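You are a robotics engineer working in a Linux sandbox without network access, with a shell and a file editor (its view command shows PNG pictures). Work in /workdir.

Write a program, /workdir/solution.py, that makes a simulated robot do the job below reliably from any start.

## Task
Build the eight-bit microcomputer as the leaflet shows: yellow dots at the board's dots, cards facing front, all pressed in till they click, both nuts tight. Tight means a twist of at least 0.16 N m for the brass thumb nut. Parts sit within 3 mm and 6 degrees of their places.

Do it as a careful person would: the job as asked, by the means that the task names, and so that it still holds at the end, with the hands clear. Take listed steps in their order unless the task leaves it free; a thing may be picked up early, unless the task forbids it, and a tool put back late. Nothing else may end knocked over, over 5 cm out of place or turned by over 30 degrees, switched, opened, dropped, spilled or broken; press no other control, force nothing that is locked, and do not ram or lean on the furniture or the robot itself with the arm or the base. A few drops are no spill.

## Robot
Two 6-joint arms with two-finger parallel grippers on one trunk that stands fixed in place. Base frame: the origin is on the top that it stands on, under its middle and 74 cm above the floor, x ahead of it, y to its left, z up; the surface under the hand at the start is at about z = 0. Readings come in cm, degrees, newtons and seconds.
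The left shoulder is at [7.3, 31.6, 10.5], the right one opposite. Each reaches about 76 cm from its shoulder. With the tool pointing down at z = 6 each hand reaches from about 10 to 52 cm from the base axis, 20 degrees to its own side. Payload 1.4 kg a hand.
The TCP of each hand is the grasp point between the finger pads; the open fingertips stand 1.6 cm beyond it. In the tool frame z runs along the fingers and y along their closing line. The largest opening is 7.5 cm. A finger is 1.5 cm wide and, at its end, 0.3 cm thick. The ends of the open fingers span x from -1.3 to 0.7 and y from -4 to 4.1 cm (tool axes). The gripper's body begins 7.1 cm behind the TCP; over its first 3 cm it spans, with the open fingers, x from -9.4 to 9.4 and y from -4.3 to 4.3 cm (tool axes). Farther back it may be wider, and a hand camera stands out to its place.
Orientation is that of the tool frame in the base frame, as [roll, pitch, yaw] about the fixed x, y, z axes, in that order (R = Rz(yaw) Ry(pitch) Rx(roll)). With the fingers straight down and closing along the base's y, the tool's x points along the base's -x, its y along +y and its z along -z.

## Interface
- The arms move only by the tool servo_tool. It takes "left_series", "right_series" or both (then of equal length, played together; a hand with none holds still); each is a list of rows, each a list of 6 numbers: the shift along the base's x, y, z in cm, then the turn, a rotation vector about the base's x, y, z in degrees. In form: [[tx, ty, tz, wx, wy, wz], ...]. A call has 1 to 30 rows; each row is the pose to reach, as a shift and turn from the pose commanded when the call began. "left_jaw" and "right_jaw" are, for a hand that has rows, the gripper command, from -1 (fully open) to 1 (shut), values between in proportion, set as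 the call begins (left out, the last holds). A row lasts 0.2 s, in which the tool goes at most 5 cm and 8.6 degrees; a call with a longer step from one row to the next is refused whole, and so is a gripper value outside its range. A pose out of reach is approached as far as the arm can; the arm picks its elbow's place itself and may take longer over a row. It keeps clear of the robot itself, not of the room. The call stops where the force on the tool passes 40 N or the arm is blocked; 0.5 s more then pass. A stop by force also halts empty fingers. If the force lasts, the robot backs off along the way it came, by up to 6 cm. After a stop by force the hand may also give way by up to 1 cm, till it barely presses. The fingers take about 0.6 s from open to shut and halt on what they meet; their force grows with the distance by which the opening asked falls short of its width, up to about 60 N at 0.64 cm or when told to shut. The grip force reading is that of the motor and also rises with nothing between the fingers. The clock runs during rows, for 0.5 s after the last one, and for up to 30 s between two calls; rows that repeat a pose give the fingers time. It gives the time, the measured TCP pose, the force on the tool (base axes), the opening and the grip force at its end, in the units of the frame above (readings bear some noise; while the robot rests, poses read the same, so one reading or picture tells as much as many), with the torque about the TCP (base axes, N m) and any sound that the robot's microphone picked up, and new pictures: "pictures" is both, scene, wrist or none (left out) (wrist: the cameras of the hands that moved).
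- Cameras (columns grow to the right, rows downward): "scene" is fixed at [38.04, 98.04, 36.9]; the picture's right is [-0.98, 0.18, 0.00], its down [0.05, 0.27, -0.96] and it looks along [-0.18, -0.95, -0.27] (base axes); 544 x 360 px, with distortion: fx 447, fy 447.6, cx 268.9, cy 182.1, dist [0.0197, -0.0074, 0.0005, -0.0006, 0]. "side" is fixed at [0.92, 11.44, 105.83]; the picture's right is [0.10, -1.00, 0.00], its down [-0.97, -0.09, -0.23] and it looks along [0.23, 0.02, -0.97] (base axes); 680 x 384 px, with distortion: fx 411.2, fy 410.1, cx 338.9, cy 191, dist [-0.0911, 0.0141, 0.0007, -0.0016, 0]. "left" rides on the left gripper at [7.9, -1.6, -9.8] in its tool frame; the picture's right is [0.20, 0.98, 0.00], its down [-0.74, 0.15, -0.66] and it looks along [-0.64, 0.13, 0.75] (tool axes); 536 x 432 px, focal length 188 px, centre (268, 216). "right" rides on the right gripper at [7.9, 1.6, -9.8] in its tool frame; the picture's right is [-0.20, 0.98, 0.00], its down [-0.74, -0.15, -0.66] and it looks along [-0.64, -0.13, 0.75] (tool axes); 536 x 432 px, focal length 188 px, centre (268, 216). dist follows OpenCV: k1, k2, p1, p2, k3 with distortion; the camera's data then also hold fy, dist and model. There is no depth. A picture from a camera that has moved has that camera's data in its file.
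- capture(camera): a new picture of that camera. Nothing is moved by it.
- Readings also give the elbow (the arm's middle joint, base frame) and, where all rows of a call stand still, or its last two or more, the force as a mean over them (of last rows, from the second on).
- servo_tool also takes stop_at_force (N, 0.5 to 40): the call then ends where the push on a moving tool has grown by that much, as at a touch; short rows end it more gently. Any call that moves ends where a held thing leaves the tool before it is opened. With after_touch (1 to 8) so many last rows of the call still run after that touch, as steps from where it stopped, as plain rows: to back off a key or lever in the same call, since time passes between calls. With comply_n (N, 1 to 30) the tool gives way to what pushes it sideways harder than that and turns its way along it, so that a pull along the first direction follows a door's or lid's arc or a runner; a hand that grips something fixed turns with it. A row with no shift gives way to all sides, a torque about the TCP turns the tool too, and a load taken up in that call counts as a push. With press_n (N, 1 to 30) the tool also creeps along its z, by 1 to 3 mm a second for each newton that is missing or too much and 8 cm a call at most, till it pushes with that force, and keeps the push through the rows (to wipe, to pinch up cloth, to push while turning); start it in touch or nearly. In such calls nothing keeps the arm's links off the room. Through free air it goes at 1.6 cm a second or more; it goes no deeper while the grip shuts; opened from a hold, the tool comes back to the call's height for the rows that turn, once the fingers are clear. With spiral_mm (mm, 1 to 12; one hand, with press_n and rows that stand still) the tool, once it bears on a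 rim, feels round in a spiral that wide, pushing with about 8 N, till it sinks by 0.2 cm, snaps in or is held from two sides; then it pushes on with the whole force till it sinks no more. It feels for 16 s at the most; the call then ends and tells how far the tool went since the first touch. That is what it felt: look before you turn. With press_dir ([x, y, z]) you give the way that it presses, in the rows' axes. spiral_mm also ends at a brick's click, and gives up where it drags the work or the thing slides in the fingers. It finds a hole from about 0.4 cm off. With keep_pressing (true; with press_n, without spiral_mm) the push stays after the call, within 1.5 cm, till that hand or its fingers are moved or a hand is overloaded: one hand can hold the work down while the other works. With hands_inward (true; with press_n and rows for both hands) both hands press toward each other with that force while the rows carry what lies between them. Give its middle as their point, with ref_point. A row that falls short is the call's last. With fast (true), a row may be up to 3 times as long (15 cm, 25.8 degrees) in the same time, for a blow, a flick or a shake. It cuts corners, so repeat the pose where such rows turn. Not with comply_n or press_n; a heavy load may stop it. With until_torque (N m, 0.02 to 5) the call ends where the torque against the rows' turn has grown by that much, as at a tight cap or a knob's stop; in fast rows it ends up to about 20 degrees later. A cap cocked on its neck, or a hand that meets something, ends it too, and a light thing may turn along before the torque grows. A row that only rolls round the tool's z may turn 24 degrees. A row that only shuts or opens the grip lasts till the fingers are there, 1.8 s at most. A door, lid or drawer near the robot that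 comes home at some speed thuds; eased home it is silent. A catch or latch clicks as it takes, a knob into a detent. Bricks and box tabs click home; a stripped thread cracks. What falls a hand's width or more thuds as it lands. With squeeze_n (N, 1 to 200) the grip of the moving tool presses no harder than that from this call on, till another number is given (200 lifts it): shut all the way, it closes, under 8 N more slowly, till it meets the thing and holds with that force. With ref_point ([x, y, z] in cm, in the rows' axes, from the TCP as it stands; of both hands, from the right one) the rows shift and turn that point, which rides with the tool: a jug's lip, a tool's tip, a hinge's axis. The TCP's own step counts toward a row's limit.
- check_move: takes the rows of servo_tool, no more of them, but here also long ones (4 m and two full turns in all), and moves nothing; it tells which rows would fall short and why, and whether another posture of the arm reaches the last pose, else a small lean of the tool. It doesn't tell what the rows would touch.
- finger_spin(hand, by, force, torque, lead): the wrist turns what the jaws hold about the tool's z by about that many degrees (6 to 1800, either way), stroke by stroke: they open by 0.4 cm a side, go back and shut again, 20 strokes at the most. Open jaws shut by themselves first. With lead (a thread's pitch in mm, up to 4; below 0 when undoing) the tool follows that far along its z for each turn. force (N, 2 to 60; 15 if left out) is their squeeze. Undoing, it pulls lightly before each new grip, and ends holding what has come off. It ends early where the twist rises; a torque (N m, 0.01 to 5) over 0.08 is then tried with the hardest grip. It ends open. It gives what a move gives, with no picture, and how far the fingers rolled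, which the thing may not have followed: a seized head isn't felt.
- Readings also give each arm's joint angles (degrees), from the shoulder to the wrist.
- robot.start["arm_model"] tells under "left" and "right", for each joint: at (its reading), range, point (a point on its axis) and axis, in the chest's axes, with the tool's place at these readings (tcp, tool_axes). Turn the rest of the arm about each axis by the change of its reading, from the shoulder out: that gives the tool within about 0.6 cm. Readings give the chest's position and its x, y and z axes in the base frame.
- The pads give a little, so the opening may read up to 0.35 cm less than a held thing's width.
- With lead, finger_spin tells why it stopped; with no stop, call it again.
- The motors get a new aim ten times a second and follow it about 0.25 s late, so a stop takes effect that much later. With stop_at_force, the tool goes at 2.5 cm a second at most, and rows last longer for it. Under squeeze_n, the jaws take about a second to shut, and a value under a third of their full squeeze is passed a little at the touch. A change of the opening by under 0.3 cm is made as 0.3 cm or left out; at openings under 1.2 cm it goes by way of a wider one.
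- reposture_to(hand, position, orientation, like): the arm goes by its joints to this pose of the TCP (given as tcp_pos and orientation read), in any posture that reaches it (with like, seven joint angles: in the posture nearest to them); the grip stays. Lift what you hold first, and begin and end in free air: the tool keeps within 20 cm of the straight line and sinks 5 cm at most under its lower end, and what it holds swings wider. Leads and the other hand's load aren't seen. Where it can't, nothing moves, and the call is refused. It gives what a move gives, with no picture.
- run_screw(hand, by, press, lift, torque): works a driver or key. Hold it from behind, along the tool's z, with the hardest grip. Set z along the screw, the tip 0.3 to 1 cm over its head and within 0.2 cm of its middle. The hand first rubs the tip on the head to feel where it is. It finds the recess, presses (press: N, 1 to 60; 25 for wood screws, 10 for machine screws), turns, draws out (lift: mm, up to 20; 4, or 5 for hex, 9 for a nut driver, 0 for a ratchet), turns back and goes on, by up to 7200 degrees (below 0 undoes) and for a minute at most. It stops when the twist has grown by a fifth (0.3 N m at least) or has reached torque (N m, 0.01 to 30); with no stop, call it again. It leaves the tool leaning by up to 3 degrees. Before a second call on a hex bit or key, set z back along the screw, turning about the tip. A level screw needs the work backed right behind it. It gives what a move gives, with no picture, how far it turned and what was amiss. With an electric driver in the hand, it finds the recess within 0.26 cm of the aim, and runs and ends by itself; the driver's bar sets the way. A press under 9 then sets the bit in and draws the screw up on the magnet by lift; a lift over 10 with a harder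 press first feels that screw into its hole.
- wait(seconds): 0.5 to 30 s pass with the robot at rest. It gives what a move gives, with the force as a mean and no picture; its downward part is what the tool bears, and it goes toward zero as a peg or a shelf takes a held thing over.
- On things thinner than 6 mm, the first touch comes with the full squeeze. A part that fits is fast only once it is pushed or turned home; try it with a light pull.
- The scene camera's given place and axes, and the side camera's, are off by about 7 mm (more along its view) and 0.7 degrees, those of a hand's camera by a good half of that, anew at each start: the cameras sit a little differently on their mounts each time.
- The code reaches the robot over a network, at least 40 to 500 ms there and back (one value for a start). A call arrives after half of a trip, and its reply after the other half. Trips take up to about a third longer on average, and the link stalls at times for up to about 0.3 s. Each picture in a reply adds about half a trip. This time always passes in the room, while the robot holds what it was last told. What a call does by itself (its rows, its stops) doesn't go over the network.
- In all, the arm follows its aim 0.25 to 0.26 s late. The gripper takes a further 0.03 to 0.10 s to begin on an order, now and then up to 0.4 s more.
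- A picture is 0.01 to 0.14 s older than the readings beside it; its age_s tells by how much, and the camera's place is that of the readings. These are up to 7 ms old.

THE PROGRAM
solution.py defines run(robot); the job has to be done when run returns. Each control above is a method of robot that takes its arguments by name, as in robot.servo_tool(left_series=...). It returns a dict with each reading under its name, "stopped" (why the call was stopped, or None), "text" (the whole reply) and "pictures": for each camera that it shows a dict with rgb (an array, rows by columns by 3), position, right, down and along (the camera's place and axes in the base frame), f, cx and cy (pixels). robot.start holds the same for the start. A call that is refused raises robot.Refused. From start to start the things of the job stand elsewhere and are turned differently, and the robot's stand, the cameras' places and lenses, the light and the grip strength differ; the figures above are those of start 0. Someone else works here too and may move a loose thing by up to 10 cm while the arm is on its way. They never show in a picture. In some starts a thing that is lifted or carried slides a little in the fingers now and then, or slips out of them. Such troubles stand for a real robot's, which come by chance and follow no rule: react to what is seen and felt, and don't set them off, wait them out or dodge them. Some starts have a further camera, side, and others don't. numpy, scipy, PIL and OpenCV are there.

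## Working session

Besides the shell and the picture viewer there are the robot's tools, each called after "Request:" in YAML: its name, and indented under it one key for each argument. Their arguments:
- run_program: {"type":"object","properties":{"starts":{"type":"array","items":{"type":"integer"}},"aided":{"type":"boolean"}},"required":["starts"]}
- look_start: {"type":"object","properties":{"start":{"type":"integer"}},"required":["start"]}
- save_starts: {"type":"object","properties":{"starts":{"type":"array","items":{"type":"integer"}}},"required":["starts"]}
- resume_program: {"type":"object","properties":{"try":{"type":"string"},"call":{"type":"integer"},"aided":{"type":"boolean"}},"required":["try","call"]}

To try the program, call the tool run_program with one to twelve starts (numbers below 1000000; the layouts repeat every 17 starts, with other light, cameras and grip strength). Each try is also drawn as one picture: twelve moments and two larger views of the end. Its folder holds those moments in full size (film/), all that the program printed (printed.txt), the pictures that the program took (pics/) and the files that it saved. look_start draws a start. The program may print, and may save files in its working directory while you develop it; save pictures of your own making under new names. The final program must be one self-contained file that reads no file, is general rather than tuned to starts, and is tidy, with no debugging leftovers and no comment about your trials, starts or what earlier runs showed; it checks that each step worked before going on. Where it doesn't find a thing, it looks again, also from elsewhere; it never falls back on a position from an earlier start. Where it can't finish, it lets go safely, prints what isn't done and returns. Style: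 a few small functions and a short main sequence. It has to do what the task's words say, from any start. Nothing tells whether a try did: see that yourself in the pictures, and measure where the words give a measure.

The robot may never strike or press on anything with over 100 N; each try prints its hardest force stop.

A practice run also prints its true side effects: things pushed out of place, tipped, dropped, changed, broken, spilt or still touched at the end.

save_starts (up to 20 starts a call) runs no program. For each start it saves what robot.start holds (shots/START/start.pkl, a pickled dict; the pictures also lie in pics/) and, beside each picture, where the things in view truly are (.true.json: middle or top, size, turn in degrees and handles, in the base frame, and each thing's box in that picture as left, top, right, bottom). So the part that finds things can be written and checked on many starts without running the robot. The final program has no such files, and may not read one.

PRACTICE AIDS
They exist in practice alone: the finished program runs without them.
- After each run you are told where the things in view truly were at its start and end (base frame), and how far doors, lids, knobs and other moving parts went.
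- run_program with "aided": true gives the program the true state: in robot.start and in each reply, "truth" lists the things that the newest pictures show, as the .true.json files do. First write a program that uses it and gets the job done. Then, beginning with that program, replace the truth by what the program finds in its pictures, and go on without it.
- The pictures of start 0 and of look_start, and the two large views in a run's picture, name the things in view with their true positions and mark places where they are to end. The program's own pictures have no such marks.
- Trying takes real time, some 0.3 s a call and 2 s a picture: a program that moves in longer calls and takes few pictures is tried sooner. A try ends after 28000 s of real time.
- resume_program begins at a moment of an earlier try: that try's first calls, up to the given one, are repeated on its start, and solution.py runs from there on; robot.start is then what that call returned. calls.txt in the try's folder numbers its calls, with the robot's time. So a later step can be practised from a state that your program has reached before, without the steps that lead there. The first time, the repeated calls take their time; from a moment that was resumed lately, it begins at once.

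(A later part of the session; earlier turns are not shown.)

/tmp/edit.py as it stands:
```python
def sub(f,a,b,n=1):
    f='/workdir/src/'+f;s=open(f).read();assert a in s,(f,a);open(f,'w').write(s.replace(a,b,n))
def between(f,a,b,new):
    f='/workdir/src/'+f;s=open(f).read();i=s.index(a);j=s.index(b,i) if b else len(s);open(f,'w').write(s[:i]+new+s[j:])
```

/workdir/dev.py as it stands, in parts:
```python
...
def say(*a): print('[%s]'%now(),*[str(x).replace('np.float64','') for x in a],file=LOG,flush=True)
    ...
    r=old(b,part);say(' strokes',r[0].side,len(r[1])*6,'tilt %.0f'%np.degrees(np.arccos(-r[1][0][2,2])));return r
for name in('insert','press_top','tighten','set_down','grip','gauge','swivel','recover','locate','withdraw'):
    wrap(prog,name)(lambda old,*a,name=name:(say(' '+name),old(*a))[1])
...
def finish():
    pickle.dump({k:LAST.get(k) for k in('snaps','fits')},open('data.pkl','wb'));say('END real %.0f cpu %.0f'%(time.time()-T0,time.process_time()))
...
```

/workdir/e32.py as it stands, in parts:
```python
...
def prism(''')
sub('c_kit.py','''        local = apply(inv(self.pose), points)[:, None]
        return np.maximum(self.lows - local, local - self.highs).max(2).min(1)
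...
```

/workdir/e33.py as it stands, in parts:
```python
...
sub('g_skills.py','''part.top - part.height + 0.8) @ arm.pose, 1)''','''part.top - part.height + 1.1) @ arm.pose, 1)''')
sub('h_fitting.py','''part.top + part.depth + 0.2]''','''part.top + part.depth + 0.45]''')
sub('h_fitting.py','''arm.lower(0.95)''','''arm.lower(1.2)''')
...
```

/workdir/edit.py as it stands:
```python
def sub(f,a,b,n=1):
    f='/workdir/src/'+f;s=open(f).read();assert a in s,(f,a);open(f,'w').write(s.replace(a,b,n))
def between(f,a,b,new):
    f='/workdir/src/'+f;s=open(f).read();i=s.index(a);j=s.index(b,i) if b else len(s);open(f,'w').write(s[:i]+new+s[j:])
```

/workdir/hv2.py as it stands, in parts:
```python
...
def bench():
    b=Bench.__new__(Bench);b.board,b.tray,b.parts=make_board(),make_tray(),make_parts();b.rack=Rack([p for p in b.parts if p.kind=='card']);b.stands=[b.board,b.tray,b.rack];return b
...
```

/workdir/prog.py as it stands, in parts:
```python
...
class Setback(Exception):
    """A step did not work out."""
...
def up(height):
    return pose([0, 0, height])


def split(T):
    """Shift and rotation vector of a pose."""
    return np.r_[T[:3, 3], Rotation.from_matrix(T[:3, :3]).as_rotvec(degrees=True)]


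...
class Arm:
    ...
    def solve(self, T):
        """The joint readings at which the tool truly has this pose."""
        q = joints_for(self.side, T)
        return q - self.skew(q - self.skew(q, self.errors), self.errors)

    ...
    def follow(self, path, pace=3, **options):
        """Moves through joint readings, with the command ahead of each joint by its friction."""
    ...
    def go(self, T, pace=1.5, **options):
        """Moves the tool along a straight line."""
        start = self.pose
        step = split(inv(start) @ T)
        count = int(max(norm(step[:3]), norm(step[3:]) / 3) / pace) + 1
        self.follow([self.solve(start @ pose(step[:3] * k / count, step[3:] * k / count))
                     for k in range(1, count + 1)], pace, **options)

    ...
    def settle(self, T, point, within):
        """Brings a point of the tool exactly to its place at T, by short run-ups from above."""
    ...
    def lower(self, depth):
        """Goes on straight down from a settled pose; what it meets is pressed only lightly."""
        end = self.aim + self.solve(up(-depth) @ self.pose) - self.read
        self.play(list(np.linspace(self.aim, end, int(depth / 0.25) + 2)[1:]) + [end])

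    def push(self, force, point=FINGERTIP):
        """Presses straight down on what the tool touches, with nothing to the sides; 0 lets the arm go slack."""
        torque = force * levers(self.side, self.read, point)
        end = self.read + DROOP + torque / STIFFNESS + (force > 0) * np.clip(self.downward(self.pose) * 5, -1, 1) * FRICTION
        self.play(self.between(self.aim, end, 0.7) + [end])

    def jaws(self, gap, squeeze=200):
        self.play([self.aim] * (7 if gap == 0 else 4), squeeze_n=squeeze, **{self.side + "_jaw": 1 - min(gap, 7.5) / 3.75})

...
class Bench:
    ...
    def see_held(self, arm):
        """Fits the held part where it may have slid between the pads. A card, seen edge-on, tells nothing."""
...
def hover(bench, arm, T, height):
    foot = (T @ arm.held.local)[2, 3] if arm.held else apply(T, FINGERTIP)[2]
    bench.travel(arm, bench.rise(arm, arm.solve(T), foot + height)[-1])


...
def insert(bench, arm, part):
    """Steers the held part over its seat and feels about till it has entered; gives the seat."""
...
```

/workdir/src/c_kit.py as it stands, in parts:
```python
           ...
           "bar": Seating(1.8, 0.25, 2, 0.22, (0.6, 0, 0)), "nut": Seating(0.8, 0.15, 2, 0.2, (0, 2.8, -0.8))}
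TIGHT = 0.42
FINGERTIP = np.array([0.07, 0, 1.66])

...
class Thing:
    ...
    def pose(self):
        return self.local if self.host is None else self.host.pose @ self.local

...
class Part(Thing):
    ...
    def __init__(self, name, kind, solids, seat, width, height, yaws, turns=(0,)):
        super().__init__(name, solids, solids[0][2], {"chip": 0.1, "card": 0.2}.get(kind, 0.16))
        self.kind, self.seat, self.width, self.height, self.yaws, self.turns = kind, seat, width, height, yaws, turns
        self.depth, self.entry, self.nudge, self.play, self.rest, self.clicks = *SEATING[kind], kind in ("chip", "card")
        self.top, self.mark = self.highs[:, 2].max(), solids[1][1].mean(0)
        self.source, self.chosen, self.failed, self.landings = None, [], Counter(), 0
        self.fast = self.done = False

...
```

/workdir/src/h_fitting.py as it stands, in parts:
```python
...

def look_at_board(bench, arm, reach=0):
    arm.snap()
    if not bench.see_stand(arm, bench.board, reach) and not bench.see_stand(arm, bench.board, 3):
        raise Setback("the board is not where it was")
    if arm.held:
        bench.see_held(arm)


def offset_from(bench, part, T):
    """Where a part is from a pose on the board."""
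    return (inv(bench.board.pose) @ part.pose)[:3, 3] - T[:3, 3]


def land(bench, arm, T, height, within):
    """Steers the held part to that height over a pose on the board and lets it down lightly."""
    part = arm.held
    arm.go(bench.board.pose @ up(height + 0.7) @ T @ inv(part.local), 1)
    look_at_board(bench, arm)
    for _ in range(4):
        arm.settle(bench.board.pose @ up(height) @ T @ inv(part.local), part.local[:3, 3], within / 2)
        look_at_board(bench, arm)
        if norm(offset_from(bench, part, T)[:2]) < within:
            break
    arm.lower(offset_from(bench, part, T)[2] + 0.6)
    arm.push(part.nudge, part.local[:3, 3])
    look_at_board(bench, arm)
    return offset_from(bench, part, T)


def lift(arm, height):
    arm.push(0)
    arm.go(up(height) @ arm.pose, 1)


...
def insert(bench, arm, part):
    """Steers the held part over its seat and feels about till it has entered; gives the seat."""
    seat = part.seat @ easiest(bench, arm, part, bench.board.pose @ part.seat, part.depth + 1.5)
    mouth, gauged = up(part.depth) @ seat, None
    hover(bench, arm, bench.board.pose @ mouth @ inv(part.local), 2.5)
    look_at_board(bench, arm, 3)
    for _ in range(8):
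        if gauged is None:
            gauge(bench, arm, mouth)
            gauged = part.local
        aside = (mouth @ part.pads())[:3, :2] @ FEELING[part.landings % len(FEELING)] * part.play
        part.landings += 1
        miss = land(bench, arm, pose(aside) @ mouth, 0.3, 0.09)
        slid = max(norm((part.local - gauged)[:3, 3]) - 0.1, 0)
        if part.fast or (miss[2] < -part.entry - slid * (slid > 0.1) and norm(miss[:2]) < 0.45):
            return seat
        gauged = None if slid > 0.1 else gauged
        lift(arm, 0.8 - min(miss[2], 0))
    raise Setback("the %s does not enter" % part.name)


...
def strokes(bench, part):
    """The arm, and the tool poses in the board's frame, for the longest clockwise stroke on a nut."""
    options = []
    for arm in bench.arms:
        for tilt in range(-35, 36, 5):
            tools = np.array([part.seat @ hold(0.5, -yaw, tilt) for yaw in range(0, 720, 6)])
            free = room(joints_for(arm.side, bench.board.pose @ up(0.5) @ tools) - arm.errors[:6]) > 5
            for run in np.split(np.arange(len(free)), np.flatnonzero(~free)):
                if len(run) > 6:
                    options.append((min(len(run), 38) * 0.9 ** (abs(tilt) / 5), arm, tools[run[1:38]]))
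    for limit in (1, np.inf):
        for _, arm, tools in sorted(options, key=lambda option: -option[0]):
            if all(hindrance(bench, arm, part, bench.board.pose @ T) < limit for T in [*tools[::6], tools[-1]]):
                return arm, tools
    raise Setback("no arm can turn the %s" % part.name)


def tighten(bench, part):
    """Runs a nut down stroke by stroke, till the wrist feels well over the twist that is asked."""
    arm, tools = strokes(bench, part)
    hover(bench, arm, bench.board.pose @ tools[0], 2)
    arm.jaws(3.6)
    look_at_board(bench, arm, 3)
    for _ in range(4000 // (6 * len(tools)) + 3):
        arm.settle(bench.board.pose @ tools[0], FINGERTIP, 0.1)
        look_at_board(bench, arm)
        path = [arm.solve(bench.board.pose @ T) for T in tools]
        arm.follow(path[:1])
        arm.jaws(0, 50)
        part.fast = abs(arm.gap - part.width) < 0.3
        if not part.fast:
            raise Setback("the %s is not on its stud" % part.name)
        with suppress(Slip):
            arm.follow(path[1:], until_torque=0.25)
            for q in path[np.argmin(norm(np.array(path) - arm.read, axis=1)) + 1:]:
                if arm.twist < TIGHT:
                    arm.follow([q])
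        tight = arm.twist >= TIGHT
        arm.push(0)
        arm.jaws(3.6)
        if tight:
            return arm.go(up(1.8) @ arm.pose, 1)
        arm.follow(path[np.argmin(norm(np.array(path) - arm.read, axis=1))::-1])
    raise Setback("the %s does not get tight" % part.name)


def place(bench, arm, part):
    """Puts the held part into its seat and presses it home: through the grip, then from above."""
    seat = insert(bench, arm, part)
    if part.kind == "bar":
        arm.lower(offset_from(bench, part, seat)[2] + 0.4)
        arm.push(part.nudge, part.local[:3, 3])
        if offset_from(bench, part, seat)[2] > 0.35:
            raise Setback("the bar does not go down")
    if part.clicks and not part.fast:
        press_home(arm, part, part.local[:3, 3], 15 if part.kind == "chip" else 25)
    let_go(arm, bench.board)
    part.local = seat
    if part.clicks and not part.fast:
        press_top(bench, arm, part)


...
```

```bash
cd /workdir; cat /tmp/plan_new.txt; grep -vE "see board|settle|turn " runs/031_start114/log.txt | cut -c1-170 | awk 'NR<50 || /nuts|grip/ || NR>150'
```

```text
0 l5 l15 l5 l5 r10 r15 r5 | l5 l5 l5 l5 l5 | l5 l15(l10:168) l5(l0:222) 9s 44
1 r5 r5 r5 r5 r5 r5 r5 | l5 l20 l5 l5 l5 | l5 r20(l5:222) r10(l0:222) 10s 47
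2 l10 l15 l5 l5 r5 r15 r5 | l5 l5 l5 l5 l5 | l5 l25(l5:222) l10(l0:222) 9s 50
3 r25 r10 r20 r5 r10 r5 r5 | l5 l5 l5 l5 l5 | l5 r20(l0:222) r5(r0:222) 10s 46
4 l15 l20 l5 l5 r5 r10 r5 | l5 l5 l5 l5 l5 | l5 r5>l5(l0:222) l20(l5:222) 10s 58
5 r5 r5 l5 l5 r5 r5 l5 | l5 l5 l5 l5 l5[21]>l10 | l5 l25(l0:222) r25(r30:114) 10s 195
6 l5 l20 l5 l5 r5>l5 l15 r5>l20 | l5 l5 l5 l5 l5 | l5 r15(l0:222) l5(l0:222) 11s 86
7 l5 l5 l5 l5 l5 l15 l5 | l5[21]>l5 l10 l5 l5 l5 | l5 l5(l5:222) l5(l0:222) 10s 58
8 r10 r10 r5 r5 r5 r5 r5 | l5 l5 l5 l5 l5 | l5 r5>l5(l0:222) r25(l0:222) 11s 50
9 r5 r5 r5 r5 r5 r5 r5 | l10 l5 l5 l5 l5 | l10 r20(l15:138) r5(l0:222) 10s 44
10 l15 r25 l5 l5 r5 r10 r5 | l5 l25 l5 l5 l5 | l5 r5>l5(l5:222) l10(l0:222) 11s 54
11 l5 l5 l5 l5 l5 l5 l5 | l5 l5 l5 l5 l5 | l5 l5(l5:222) l5(l0:222) 10s 46
12 r5 r5 r5 r20>r5 r5 r5 r15 | l15 l10 l10 l5 l5 | r15 r25(l25:138) r5(r0:222) 11s 54
13 r5 r5 r5 r5 r5 r5 r5 | l15 l15 l10 l10 l5 | r10 r20(r25:126) r5(r0:222) 10s 45
14 r5>l5 r5>l5 r5>l5 r5>l5 r5>l5 r5>l5 r10>l5 | l10 l10 l15 l15 l20 | l15 r5(r0:222) r15(r20:138) 15s 73
15 l5 l5 l5 l5 l5 r5 l5 | l5 l5 l5 l5 l5 | l5 l15(l0:222) l5(l0:222) 9s 46
16 r5 r5 r5 r30>r5 r5 r5 r30>r5 | l5 l5 l5 l5 l5 | l5 r5(l0:222) r5(r0:222) 11s 63
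[1329]  strokes left 222 tilt 5
[1334]    nuts [([44.1, 2.5, 9.7], [9.0, 10.3], 152.0, 0), ([28.1, -0.7, 9.9], [9.3, 10.6], -31.0, 0)]
[1340]    grip 2.27 47.4
[1341]   step 0 6 0.07 [-6.1  5.1 -0.5] 2.27
[1342]   step 0 12 0.07 [-4.7  3.3  0.5] 2.27
[1343]   step 0 18 0.08 [-4.4  4.9  0.2] 2.27
[1344]   step 0 24 0.1 [-4.8  4.3 -1.1] 2.27
[1345]   step 0 30 0.09 [-4.9  6.5 -0.9] 2.27
[1346]   step 0 35 0.09 [-4.8  4.7 -0.2] 2.27
[1347]   step 0 41 0.12 [-5.1  7.   0.3] 2.27
[1348]   step 0 47 0.1 [-4.2  5.  -0.8] 2.27
[1349]   step 0 53 0.07 [-4.8  6.7  0.4] 2.27
[1350]   step 0 59 0.08 [-4.   5.3  0.5] 2.27
[1351]   step 0 65 0.07 [-5.2  8.3  0.1] 2.27
[1352]   step 0 70 0.07 [-4.7  4.8 -0.4] 2.27
[1353]   step 0 76 0.05 [-4.7  5.1  0.2] 2.27
[1354]   step 0 81 0.03 [-4.2  5.4  0.1] 2.27
[1355]   step 0 87 0.11 [ 2.8 -4.5  1.7] 2.27
[1356]   step 0 92 0.08 [-2.2  2.  -5.1] 2.27
[1357]   step 0 98 0.03 [-3.8  4.3  0.5] 2.27
[1358]   step 0 104 0.1 [-3.4  4.1 -0.2] 2.27
[1359]   step 0 109 0.11 [ 3.4 -6.3  2. ] 2.27
[1360]   step 0 115 0.07 [ 2.2 -4.1 -0.3] 2.27
[1361]   step 0 120 0.12 [ 3.1 -3.7  0.7] 2.27
[1362]   step 0 126 0.06 [ 2.5 -7.1  2.3] 2.27
[1363]   step 0 131 0.08 [ 2.1 -4.6 -0.8] 2.27
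[1364]   step 0 137 0.09 [ 3.  -5.8  0.7] 2.27
[1365]   step 0 142 0.04 [ 1.2 -6.9  0.6] 2.27
[1366]   step 0 148 0.09 [ 3.9 -6.6  1.7] 2.27
[1367]   step 0 154 0.1 [ 1.4 -6.7  1.4] 2.27
[1368]   step 0 160 0.07 [ 3.  -6.8  2. ] 2.27
[1369]   step 0 166 0.11 [ 2.8 -7.1  2.5] 2.27
[1370]   step 0 172 0.1 [ 2.1 -5.1  1.3] 2.27
[1371]   step 0 177 0.05 [ 1.6 -7.3  1.7] 2.27
[1372]   step 0 184 0.08 [ 3.  -6.3  1.6] 2.27
[1373]   step 0 189 0.1 [ 3.3 -8.5  2.3] 2.27
[1374]   step 0 195 0.08 [ 4.2 -5.8  1.6] 2.27
[1375]   step 0 201 0.12 [ 3.9 -8.   2.8] 2.27
[1376]   step 0 208 0.07 [ 3.8 -7.1  2.1] 2.27
[1379]    nuts [([44.1, 2.5, 9.7], [9.0, 10.3], 152.0, 0), ([28.1, -0.7, 9.9], [9.2, 10.5], 113.0, 0)]
[1388]    grip 2.27 48.8
[1389]   step 1 6 0.06 [-6.6  6.  -0.8] 2.27
[1390]   step 1 12 0.07 [-5.  6.  0.] 2.27
[1391]   step 1 18 0.07 [-5.3  4.2 -0.2] 2.27
[1392]   step 1 24 0.06 [-4.5  3.8 -0.3] 2.27
[1393]   step 1 29 0.06 [-4.4  3.5  0.3] 2.27
[1394]   step 1 35 0.1 [-3.3  4.5 -0.7] 2.27
[1395]   step 1 41 0.1 [-5.1  3.4 -0.4] 2.27
[1396]   step 1 47 0.08 [-3.3  5.1 -0.4] 2.27
[1427]    nuts [([44.1, 2.5, 9.7], [9.0, 10.3], 152.0, 0), ([28.1, -0.7, 9.9], [9.2, 10.5], -104.0, 0)]
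[1435]    grip 2.24 48.2
[1450]    nuts [([44.2, 2.5, 9.7], [9.0, 10.3], 152.0, 0), ([28.1, -0.7, 9.8], [9.2, 10.5], 39.0, 0)]
[1459]    grip 2.24 48.3
[1474]    nuts [([44.2, 2.5, 9.7], [9.0, 10.3], 152.0, 0), ([28.1, -0.7, 9.8], [9.1, 10.4], -175.0, 0)]
[1482]    grip 2.27 47.4
[1497]    nuts [([44.2, 2.5, 9.7], [9.0, 10.3], 152.0, 0), ([28.1, -0.7, 9.7], [9.1, 10.4], -30.0, 0)]
[1505]    grip 2.27 48.9
[1520]    nuts [([44.2, 2.5, 9.7], [9.0, 10.3], 152.0, 0), ([28.1, -0.7, 9.7], [9.0, 10.3], 115.0, 0)]
[1530]    grip 2.27 49.4
[1536]    nuts [([44.2, 2.5, 9.7], [9.0, 10.3], 152.0, 0), ([28.1, -0.7, 9.7], [9.0, 10.3], 66.0, 0)]
[1541]    grip 2.27 49.7
[1545]    nuts [([44.2, 2.5, 9.7], [9.0, 10.3], 152.0, 0), ([28.1, -0.7, 9.7], [9.0, 10.3], 63.0, 0)]
[1550]    grip 2.27 48.7
[1554]    nuts [([44.2, 2.5, 9.7], [9.0, 10.3], 152.0, 0), ([28.1, -0.7, 9.7], [9.0, 10.3], 63.0, 0)]
```

```bash
cd /workdir
for r in runs/029_* runs/030_*; do echo $r; awk '/FIT bar/{f=1} /FIT back nut/{f=0} f' $r/log.txt | grep -E "held|plan|landed" | python3 -c "
import sys,re
import numpy as np
o=[]
for l in sys.stdin:
    if 'plan' in l: o.append('\n   '+' '.join(l.split()[3:6]));continue
    if 'landed' in l: o.append('L');continue
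    m=re.search(r'w (\S+) q (\S+) moved (\S+) rel \[(.*?)\] true \[(.*?)\]',l)
    if not m: continue
    r=np.array(m[4].split(),float);t=np.array(m[5].split(),float)
    o.append('%s/%s:%+.2f'%(m[1][1:],m[2][1:],r[1]-t[1]))
print(' '.join(o[:34]))
"; done
```

```text
runs/029_start100

runs/029_start86

runs/029_start88

   left tilt 5 .18/.35:+0.01 .18/.33:+0.01 .18/.34:+0.01 .18/.34:-0.07 .15/.26:-0.10 L .16/.29:-0.09 .17/.28:-0.12 .16/.27:-0.07 .27/.38:-0.14 L
runs/029_start89

   left tilt 5 
   left tilt 5 .18/.34:+0.15 .18/.35:+0.09 .17/.33:+0.12 .19/.32:+0.10 L .13/.20:+0.24 .30/.46:+0.10 .17/.15:+0.19 L
runs/029_start91

runs/029_start92

runs/029_start93

   left tilt 5 .19/.36:+0.06 .19/.37:+0.05 .17/.33:+0.05 .18/.35:+0.08 L .18/.34:+0.08 .25/.38:-0.08 .22/.36:+0.01 L
runs/029_start94

   left tilt 10 .12/.11:-0.02 .14/.19:+0.00 .18/.36:+0.03 .22/.38:-0.01 L .19/.39:+0.07 .21/.39:+0.01 .22/.39:+0.03 .36/.49:-0.01 L
runs/029_start95

   left tilt 5 .18/.34:-0.03 .17/.34:+0.00 .17/.31:+0.02 .14/.20:+0.03 L .19/.39:+0.06 .17/.31:+0.01 .18/.34:-0.02 L
runs/029_start96

runs/029_start97

   left tilt 15 
   left tilt 15 
   left tilt 15 
   right tilt 25 
   right tilt 25 
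   right tilt 25
runs/029_start98

   left tilt 15 
   right tilt 15 .19/.40:+0.01 .19/.41:+0.02 .19/.35:+0.05 .26/.59:-0.02 L .19/.39:-0.01 .25/.58:+0.03 .22/.45:-0.03 L
runs/030_start102

   left tilt 5 .13/.19:+0.14 .21/.49:+0.14 .13/.20:+0.17 .19/.41:+0.13 L .21/.40:+0.12 .28/.52:-0.33 .16/.23:-0.22 .13/.18:-0.26 L .21/.48:-0.27 .20/.41:-0.19 .23/.46:-0.42 .22/.51:-0.55 .15/.25:-0.49 L .15/.25:-0.53 .16/.20:-0.50 .15/.25:-0.56 L .15/.21:-0.57 .21/.46:-0.54 .18/.36:-0.74 L .19/.41:-0.83 .21/.46:-0.39 .18/.37:-0.41 .22/.51:+0.12 L .21/.52:+0.17 .19/.39:+0.10 .20/.32:+0.18 L
runs/030_start103

   left tilt 5 .14/.22:+0.02 .16/.16:+0.00 .30/.50:-0.07 .25/.33:-0.02 L .22/.53:-0.12 .20/.43:-0.13 .23/.41:-0.09 .21/.48:-0.10 L
runs/030_start104

   left tilt 5 .19/.38:+0.07 .18/.34:+0.12 .20/.43:+0.06 .18/.35:+0.06 L .18/.38:+0.05 .19/.41:+0.04 .22/.43:+0.13 L
runs/030_start105

   left tilt 5 .18/.34:-0.10 .19/.33:-0.08 .19/.40:-0.06 .18/.35:-0.15 .17/.35:-0.12 L .18/.35:-0.10 .18/.34:-0.05 .18/.34:-0.07 .28/.35:-0.10 L
runs/030_start107

   left tilt 5 .17/.30:+0.02 .18/.32:+0.07 .18/.36:+0.04 .18/.35:+0.10 L .22/.42:+0.07 .22/.32:+0.05 .25/.45:+0.06 L
runs/030_start108

   left tilt 5 .19/.35:+0.02 .23/.42:-0.43 .22/.40:+0.14 .18/.38:+0.11 .20/.44:+0.09 L .22/.42:+0.14 .23/.45:+0.09 .20/.50:+0.15 L
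runs/030_start109

   left tilt 5 .19/.32:+0.00 .22/.31:-0.07 .19/.44:-0.05 .15/.28:-0.06 L .20/.40:-0.08 .22/.36:-0.06 .24/.42:-0.01 .24/.38:-0.04 L .22/.40:-0.05 .24/.36:-0.09 .27/.42:-0.04 .18/.43:-0.04 L
runs/030_start113

   left tilt 5 .17/.28:+0.10 .15/.22:+0.06 .14/.22:+0.04 .26/.37:+0.12 L .19/.33:+0.22 .30/.40:+0.13 .21/.37:+0.09 .28/.37:+0.07 L
runs/030_start114

   left tilt 30 
   right tilt 10 .20/.38:+0.18 .21/.53:+0.12 .21/.39:+0.20 .20/.41:+0.17 L .21/.39:+0.19 .21/.40:+0.15 .21/.44:+0.24 L
runs/030_start116

runs/030_start117

   left tilt 5 .19/.30:+0.00 .21/.31:+0.04 .17/.29:+0.01 .15/.22:-0.05 L .17/.25:+0.03 .18/.24:-0.03 .22/.24:+0.02 L
runs/030_start118

   left tilt 5 .15/.29:-0.16 .16/.29:-0.13 .17/.32:-0.18 .18/.40:-0.13 L .18/.33:-0.20 .23/.38:-0.16 .18/.35:-0.13 .22/.34:-0.13 L .18/.33:-0.20 .27/.35:+0.06 .17/.35:+0.06 .25/.32:+0.00 L
```

```bash
cd /workdir && cat > e34.py <<'EOF'
from edit import *
sub('h_fitting.py','''def look_at_board(bench, arm, reach=0):''','''def look_at_board(bench, arm, reach=0, watch=True):''')
sub('h_fitting.py','''    if arm.held:
        bench.see_held(arm)''','''    if arm.held and watch:
        bench.see_held(arm)''')
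between('h_fitting.py','def land(','def lift(','''def land(bench, arm, T, height, within, watch=True):
    """Steers the held part to that height over a pose on the board and lets it down lightly."""
    part = arm.held
    arm.go(bench.board.pose @ up(height + 0.7) @ T @ inv(part.local), 1)
    look_at_board(bench, arm, 0, watch)
    for _ in range(4):
        arm.settle(bench.board.pose @ up(height) @ T @ inv(part.local), part.local[:3, 3], within / 2)
        look_at_board(bench, arm, 0, watch)
        if norm(offset_from(bench, part, T)[:2]) < within:
            break
    arm.lower(offset_from(bench, part, T)[2] + 0.6)
    arm.push(part.nudge, part.local[:3, 3])
    look_at_board(bench, arm, 0, watch)
    return offset_from(bench, part, T)


''')
sub('h_fitting.py','''        miss = land(bench, arm, pose(aside) @ mouth, 0.3, 0.09)
''','''        miss = land(bench, arm, pose(aside) @ mouth, 0.3, 0.09, watch=part.kind != "bar")  # its holes blend with the studs
''')
between('h_fitting.py','def tighten(','def place(','''def stroke(bench, arm, part, tools):
    """Grips a nut, turns it through the tool poses or till it resists, and opens; true if it resisted."""
    arm.settle(bench.board.pose @ tools[0], FINGERTIP, 0.1)
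    look_at_board(bench, arm)
    path = np.array([arm.solve(bench.board.pose @ T) for T in tools])
    arm.follow(path[:1])
    arm.jaws(0, 50)
    part.fast = abs(arm.gap - part.width) < 0.3
    if not part.fast:
        raise Setback("the %s is not on its stud" % part.name)
    with suppress(Slip):
        arm.follow(path[1:], until_torque=0.25)
        for q in path[norm(path - arm.read, axis=1).argmin() + 1:]:
            if arm.twist < TIGHT:
                arm.follow([q])
    twist, reached = arm.twist, norm(path - arm.read, axis=1).argmin()
    part.turned += TURN * reached
    arm.push(0)
    arm.jaws(3.6)
    arm.follow(path[reached::-1])
    return twist >= TIGHT


def tighten(bench, part):
    """Runs a nut down its thread, till two grips in a row feel well over the twist that is asked."""
    arm, tools = strokes(bench, part)
    part.chosen, tight = [arm], 0
    hover(bench, arm, bench.board.pose @ tools[0], 2)
    arm.jaws(3.6)
    look_at_board(bench, arm, 3)
    for _ in range(2 * THREAD // (TURN * len(tools)) + 5):
        tight = (tight + 1) * stroke(bench, arm, part, tools) * (part.turned > THREAD)
        if tight == 2:
            return arm.go(up(1.8) @ arm.pose, 1)
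    raise Setback("the %s does not get tight" % part.name)


''')
sub('h_fitting.py','''for yaw in range(0, 720, 6)]''','''for yaw in range(0, 720, TURN)]''')
sub('h_fitting.py','''0.9 ** (abs(tilt) / 5), arm''','''0.9 ** (abs(tilt) / 5 + 5 * part.failed[arm]), arm''')
sub('c_kit.py','''TIGHT = 0.42
''','''# A tight nut's twist in N m, the least that it turns on its way down the stud, and one step of a stroke.
TIGHT, THREAD, TURN = 0.42, 1850, 6
''')
sub('c_kit.py','''self.landings = None, [], Counter(), 0''','''self.landings, self.turned = None, [], Counter(), 0, 0''')
EOF
python e34.py && ./build.sh && for r in runs/030_* runs/029_*; do awk '/FIT back nut/{f=1} f' $r/log.txt | python3 -c "
import sys,re
o=[];n=0
for l in sys.stdin:
    if 'strokes' in l: o.append([l.split()[2:],0,0])
    elif o and re.search(r'    grip',l): o[-1][1]+=1
    elif o and 'FIT' in l: o.append([None,0,0])
print([(x[0][1],x[0][3],x[1],int(x[0][1])*x[1]) for x in o if x[0]])
"; done
```

```text
[('144', '15', 16, 2304), ('222', '0', 11, 2442)]
[('222', '5', 11, 2442), ('222', '0', 11, 2442)]
[('222', '5', 11, 2442), ('222', '0', 11, 2442)]
[('222', '0', 11, 2442), ('222', '0', 11, 2442)]
[('222', '0', 11, 2442), ('156', '0', 15, 2340)]
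[('222', '0', 11, 2442), ('222', '0', 11, 2442)]
[('222', '0', 11, 2442), ('222', '0', 11, 2442)]
[('222', '5', 11, 2442), ('222', '0', 11, 2442)]
[('120', '20', 20, 2400), ('222', '0', 5, 1110)]
[]
[('222', '0', 11, 2442), ('222', '0', 11, 2442)]
[('222', '0', 11, 2442), ('222', '0', 11, 2442)]
[]
[]
[('222', '0', 3, 666)]
[('222', '0', 11, 2442), ('222', '0', 11, 2442)]
[]
[]
[('222', '0', 11, 2442), ('222', '0', 11, 2442)]
[('132', '15', 18, 2376), ('150', '0', 16, 2400)]
[('72', '0', 35, 2520), ('222', '0', 11, 2442)]
[]
[]
[('120', '25', 20, 2400), ('150', '5', 16, 2400)]
```

```bash
cd /workdir && cp prog.py prog_032.py && cat > solution.py <<'EOF'
import sys; sys.path.insert(0,'/workdir')
from dev import *
def run(robot):
  try: prog.run(robot)
  except Exception: say(traceback.format_exc());print('crash')
  finally: finish()
EOF
cp solution.py stub.py; python -m pyflakes prog.py 2>&1 | head; python -c "import prog"; sed -i "s/^for name in('insert'/@wrap(prog,'stroke')\ndef _(old,b,arm,part,tools):\n    r=old(b,arm,part,tools);say('  stroke',r,part.turned);return r\nfor name in('insert'/" dev.py; cd /tmp && python -c "
import sys;sys.path.insert(0,'/workdir')
import dev"
```

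```text
python3.13: No module named pyflakes
```

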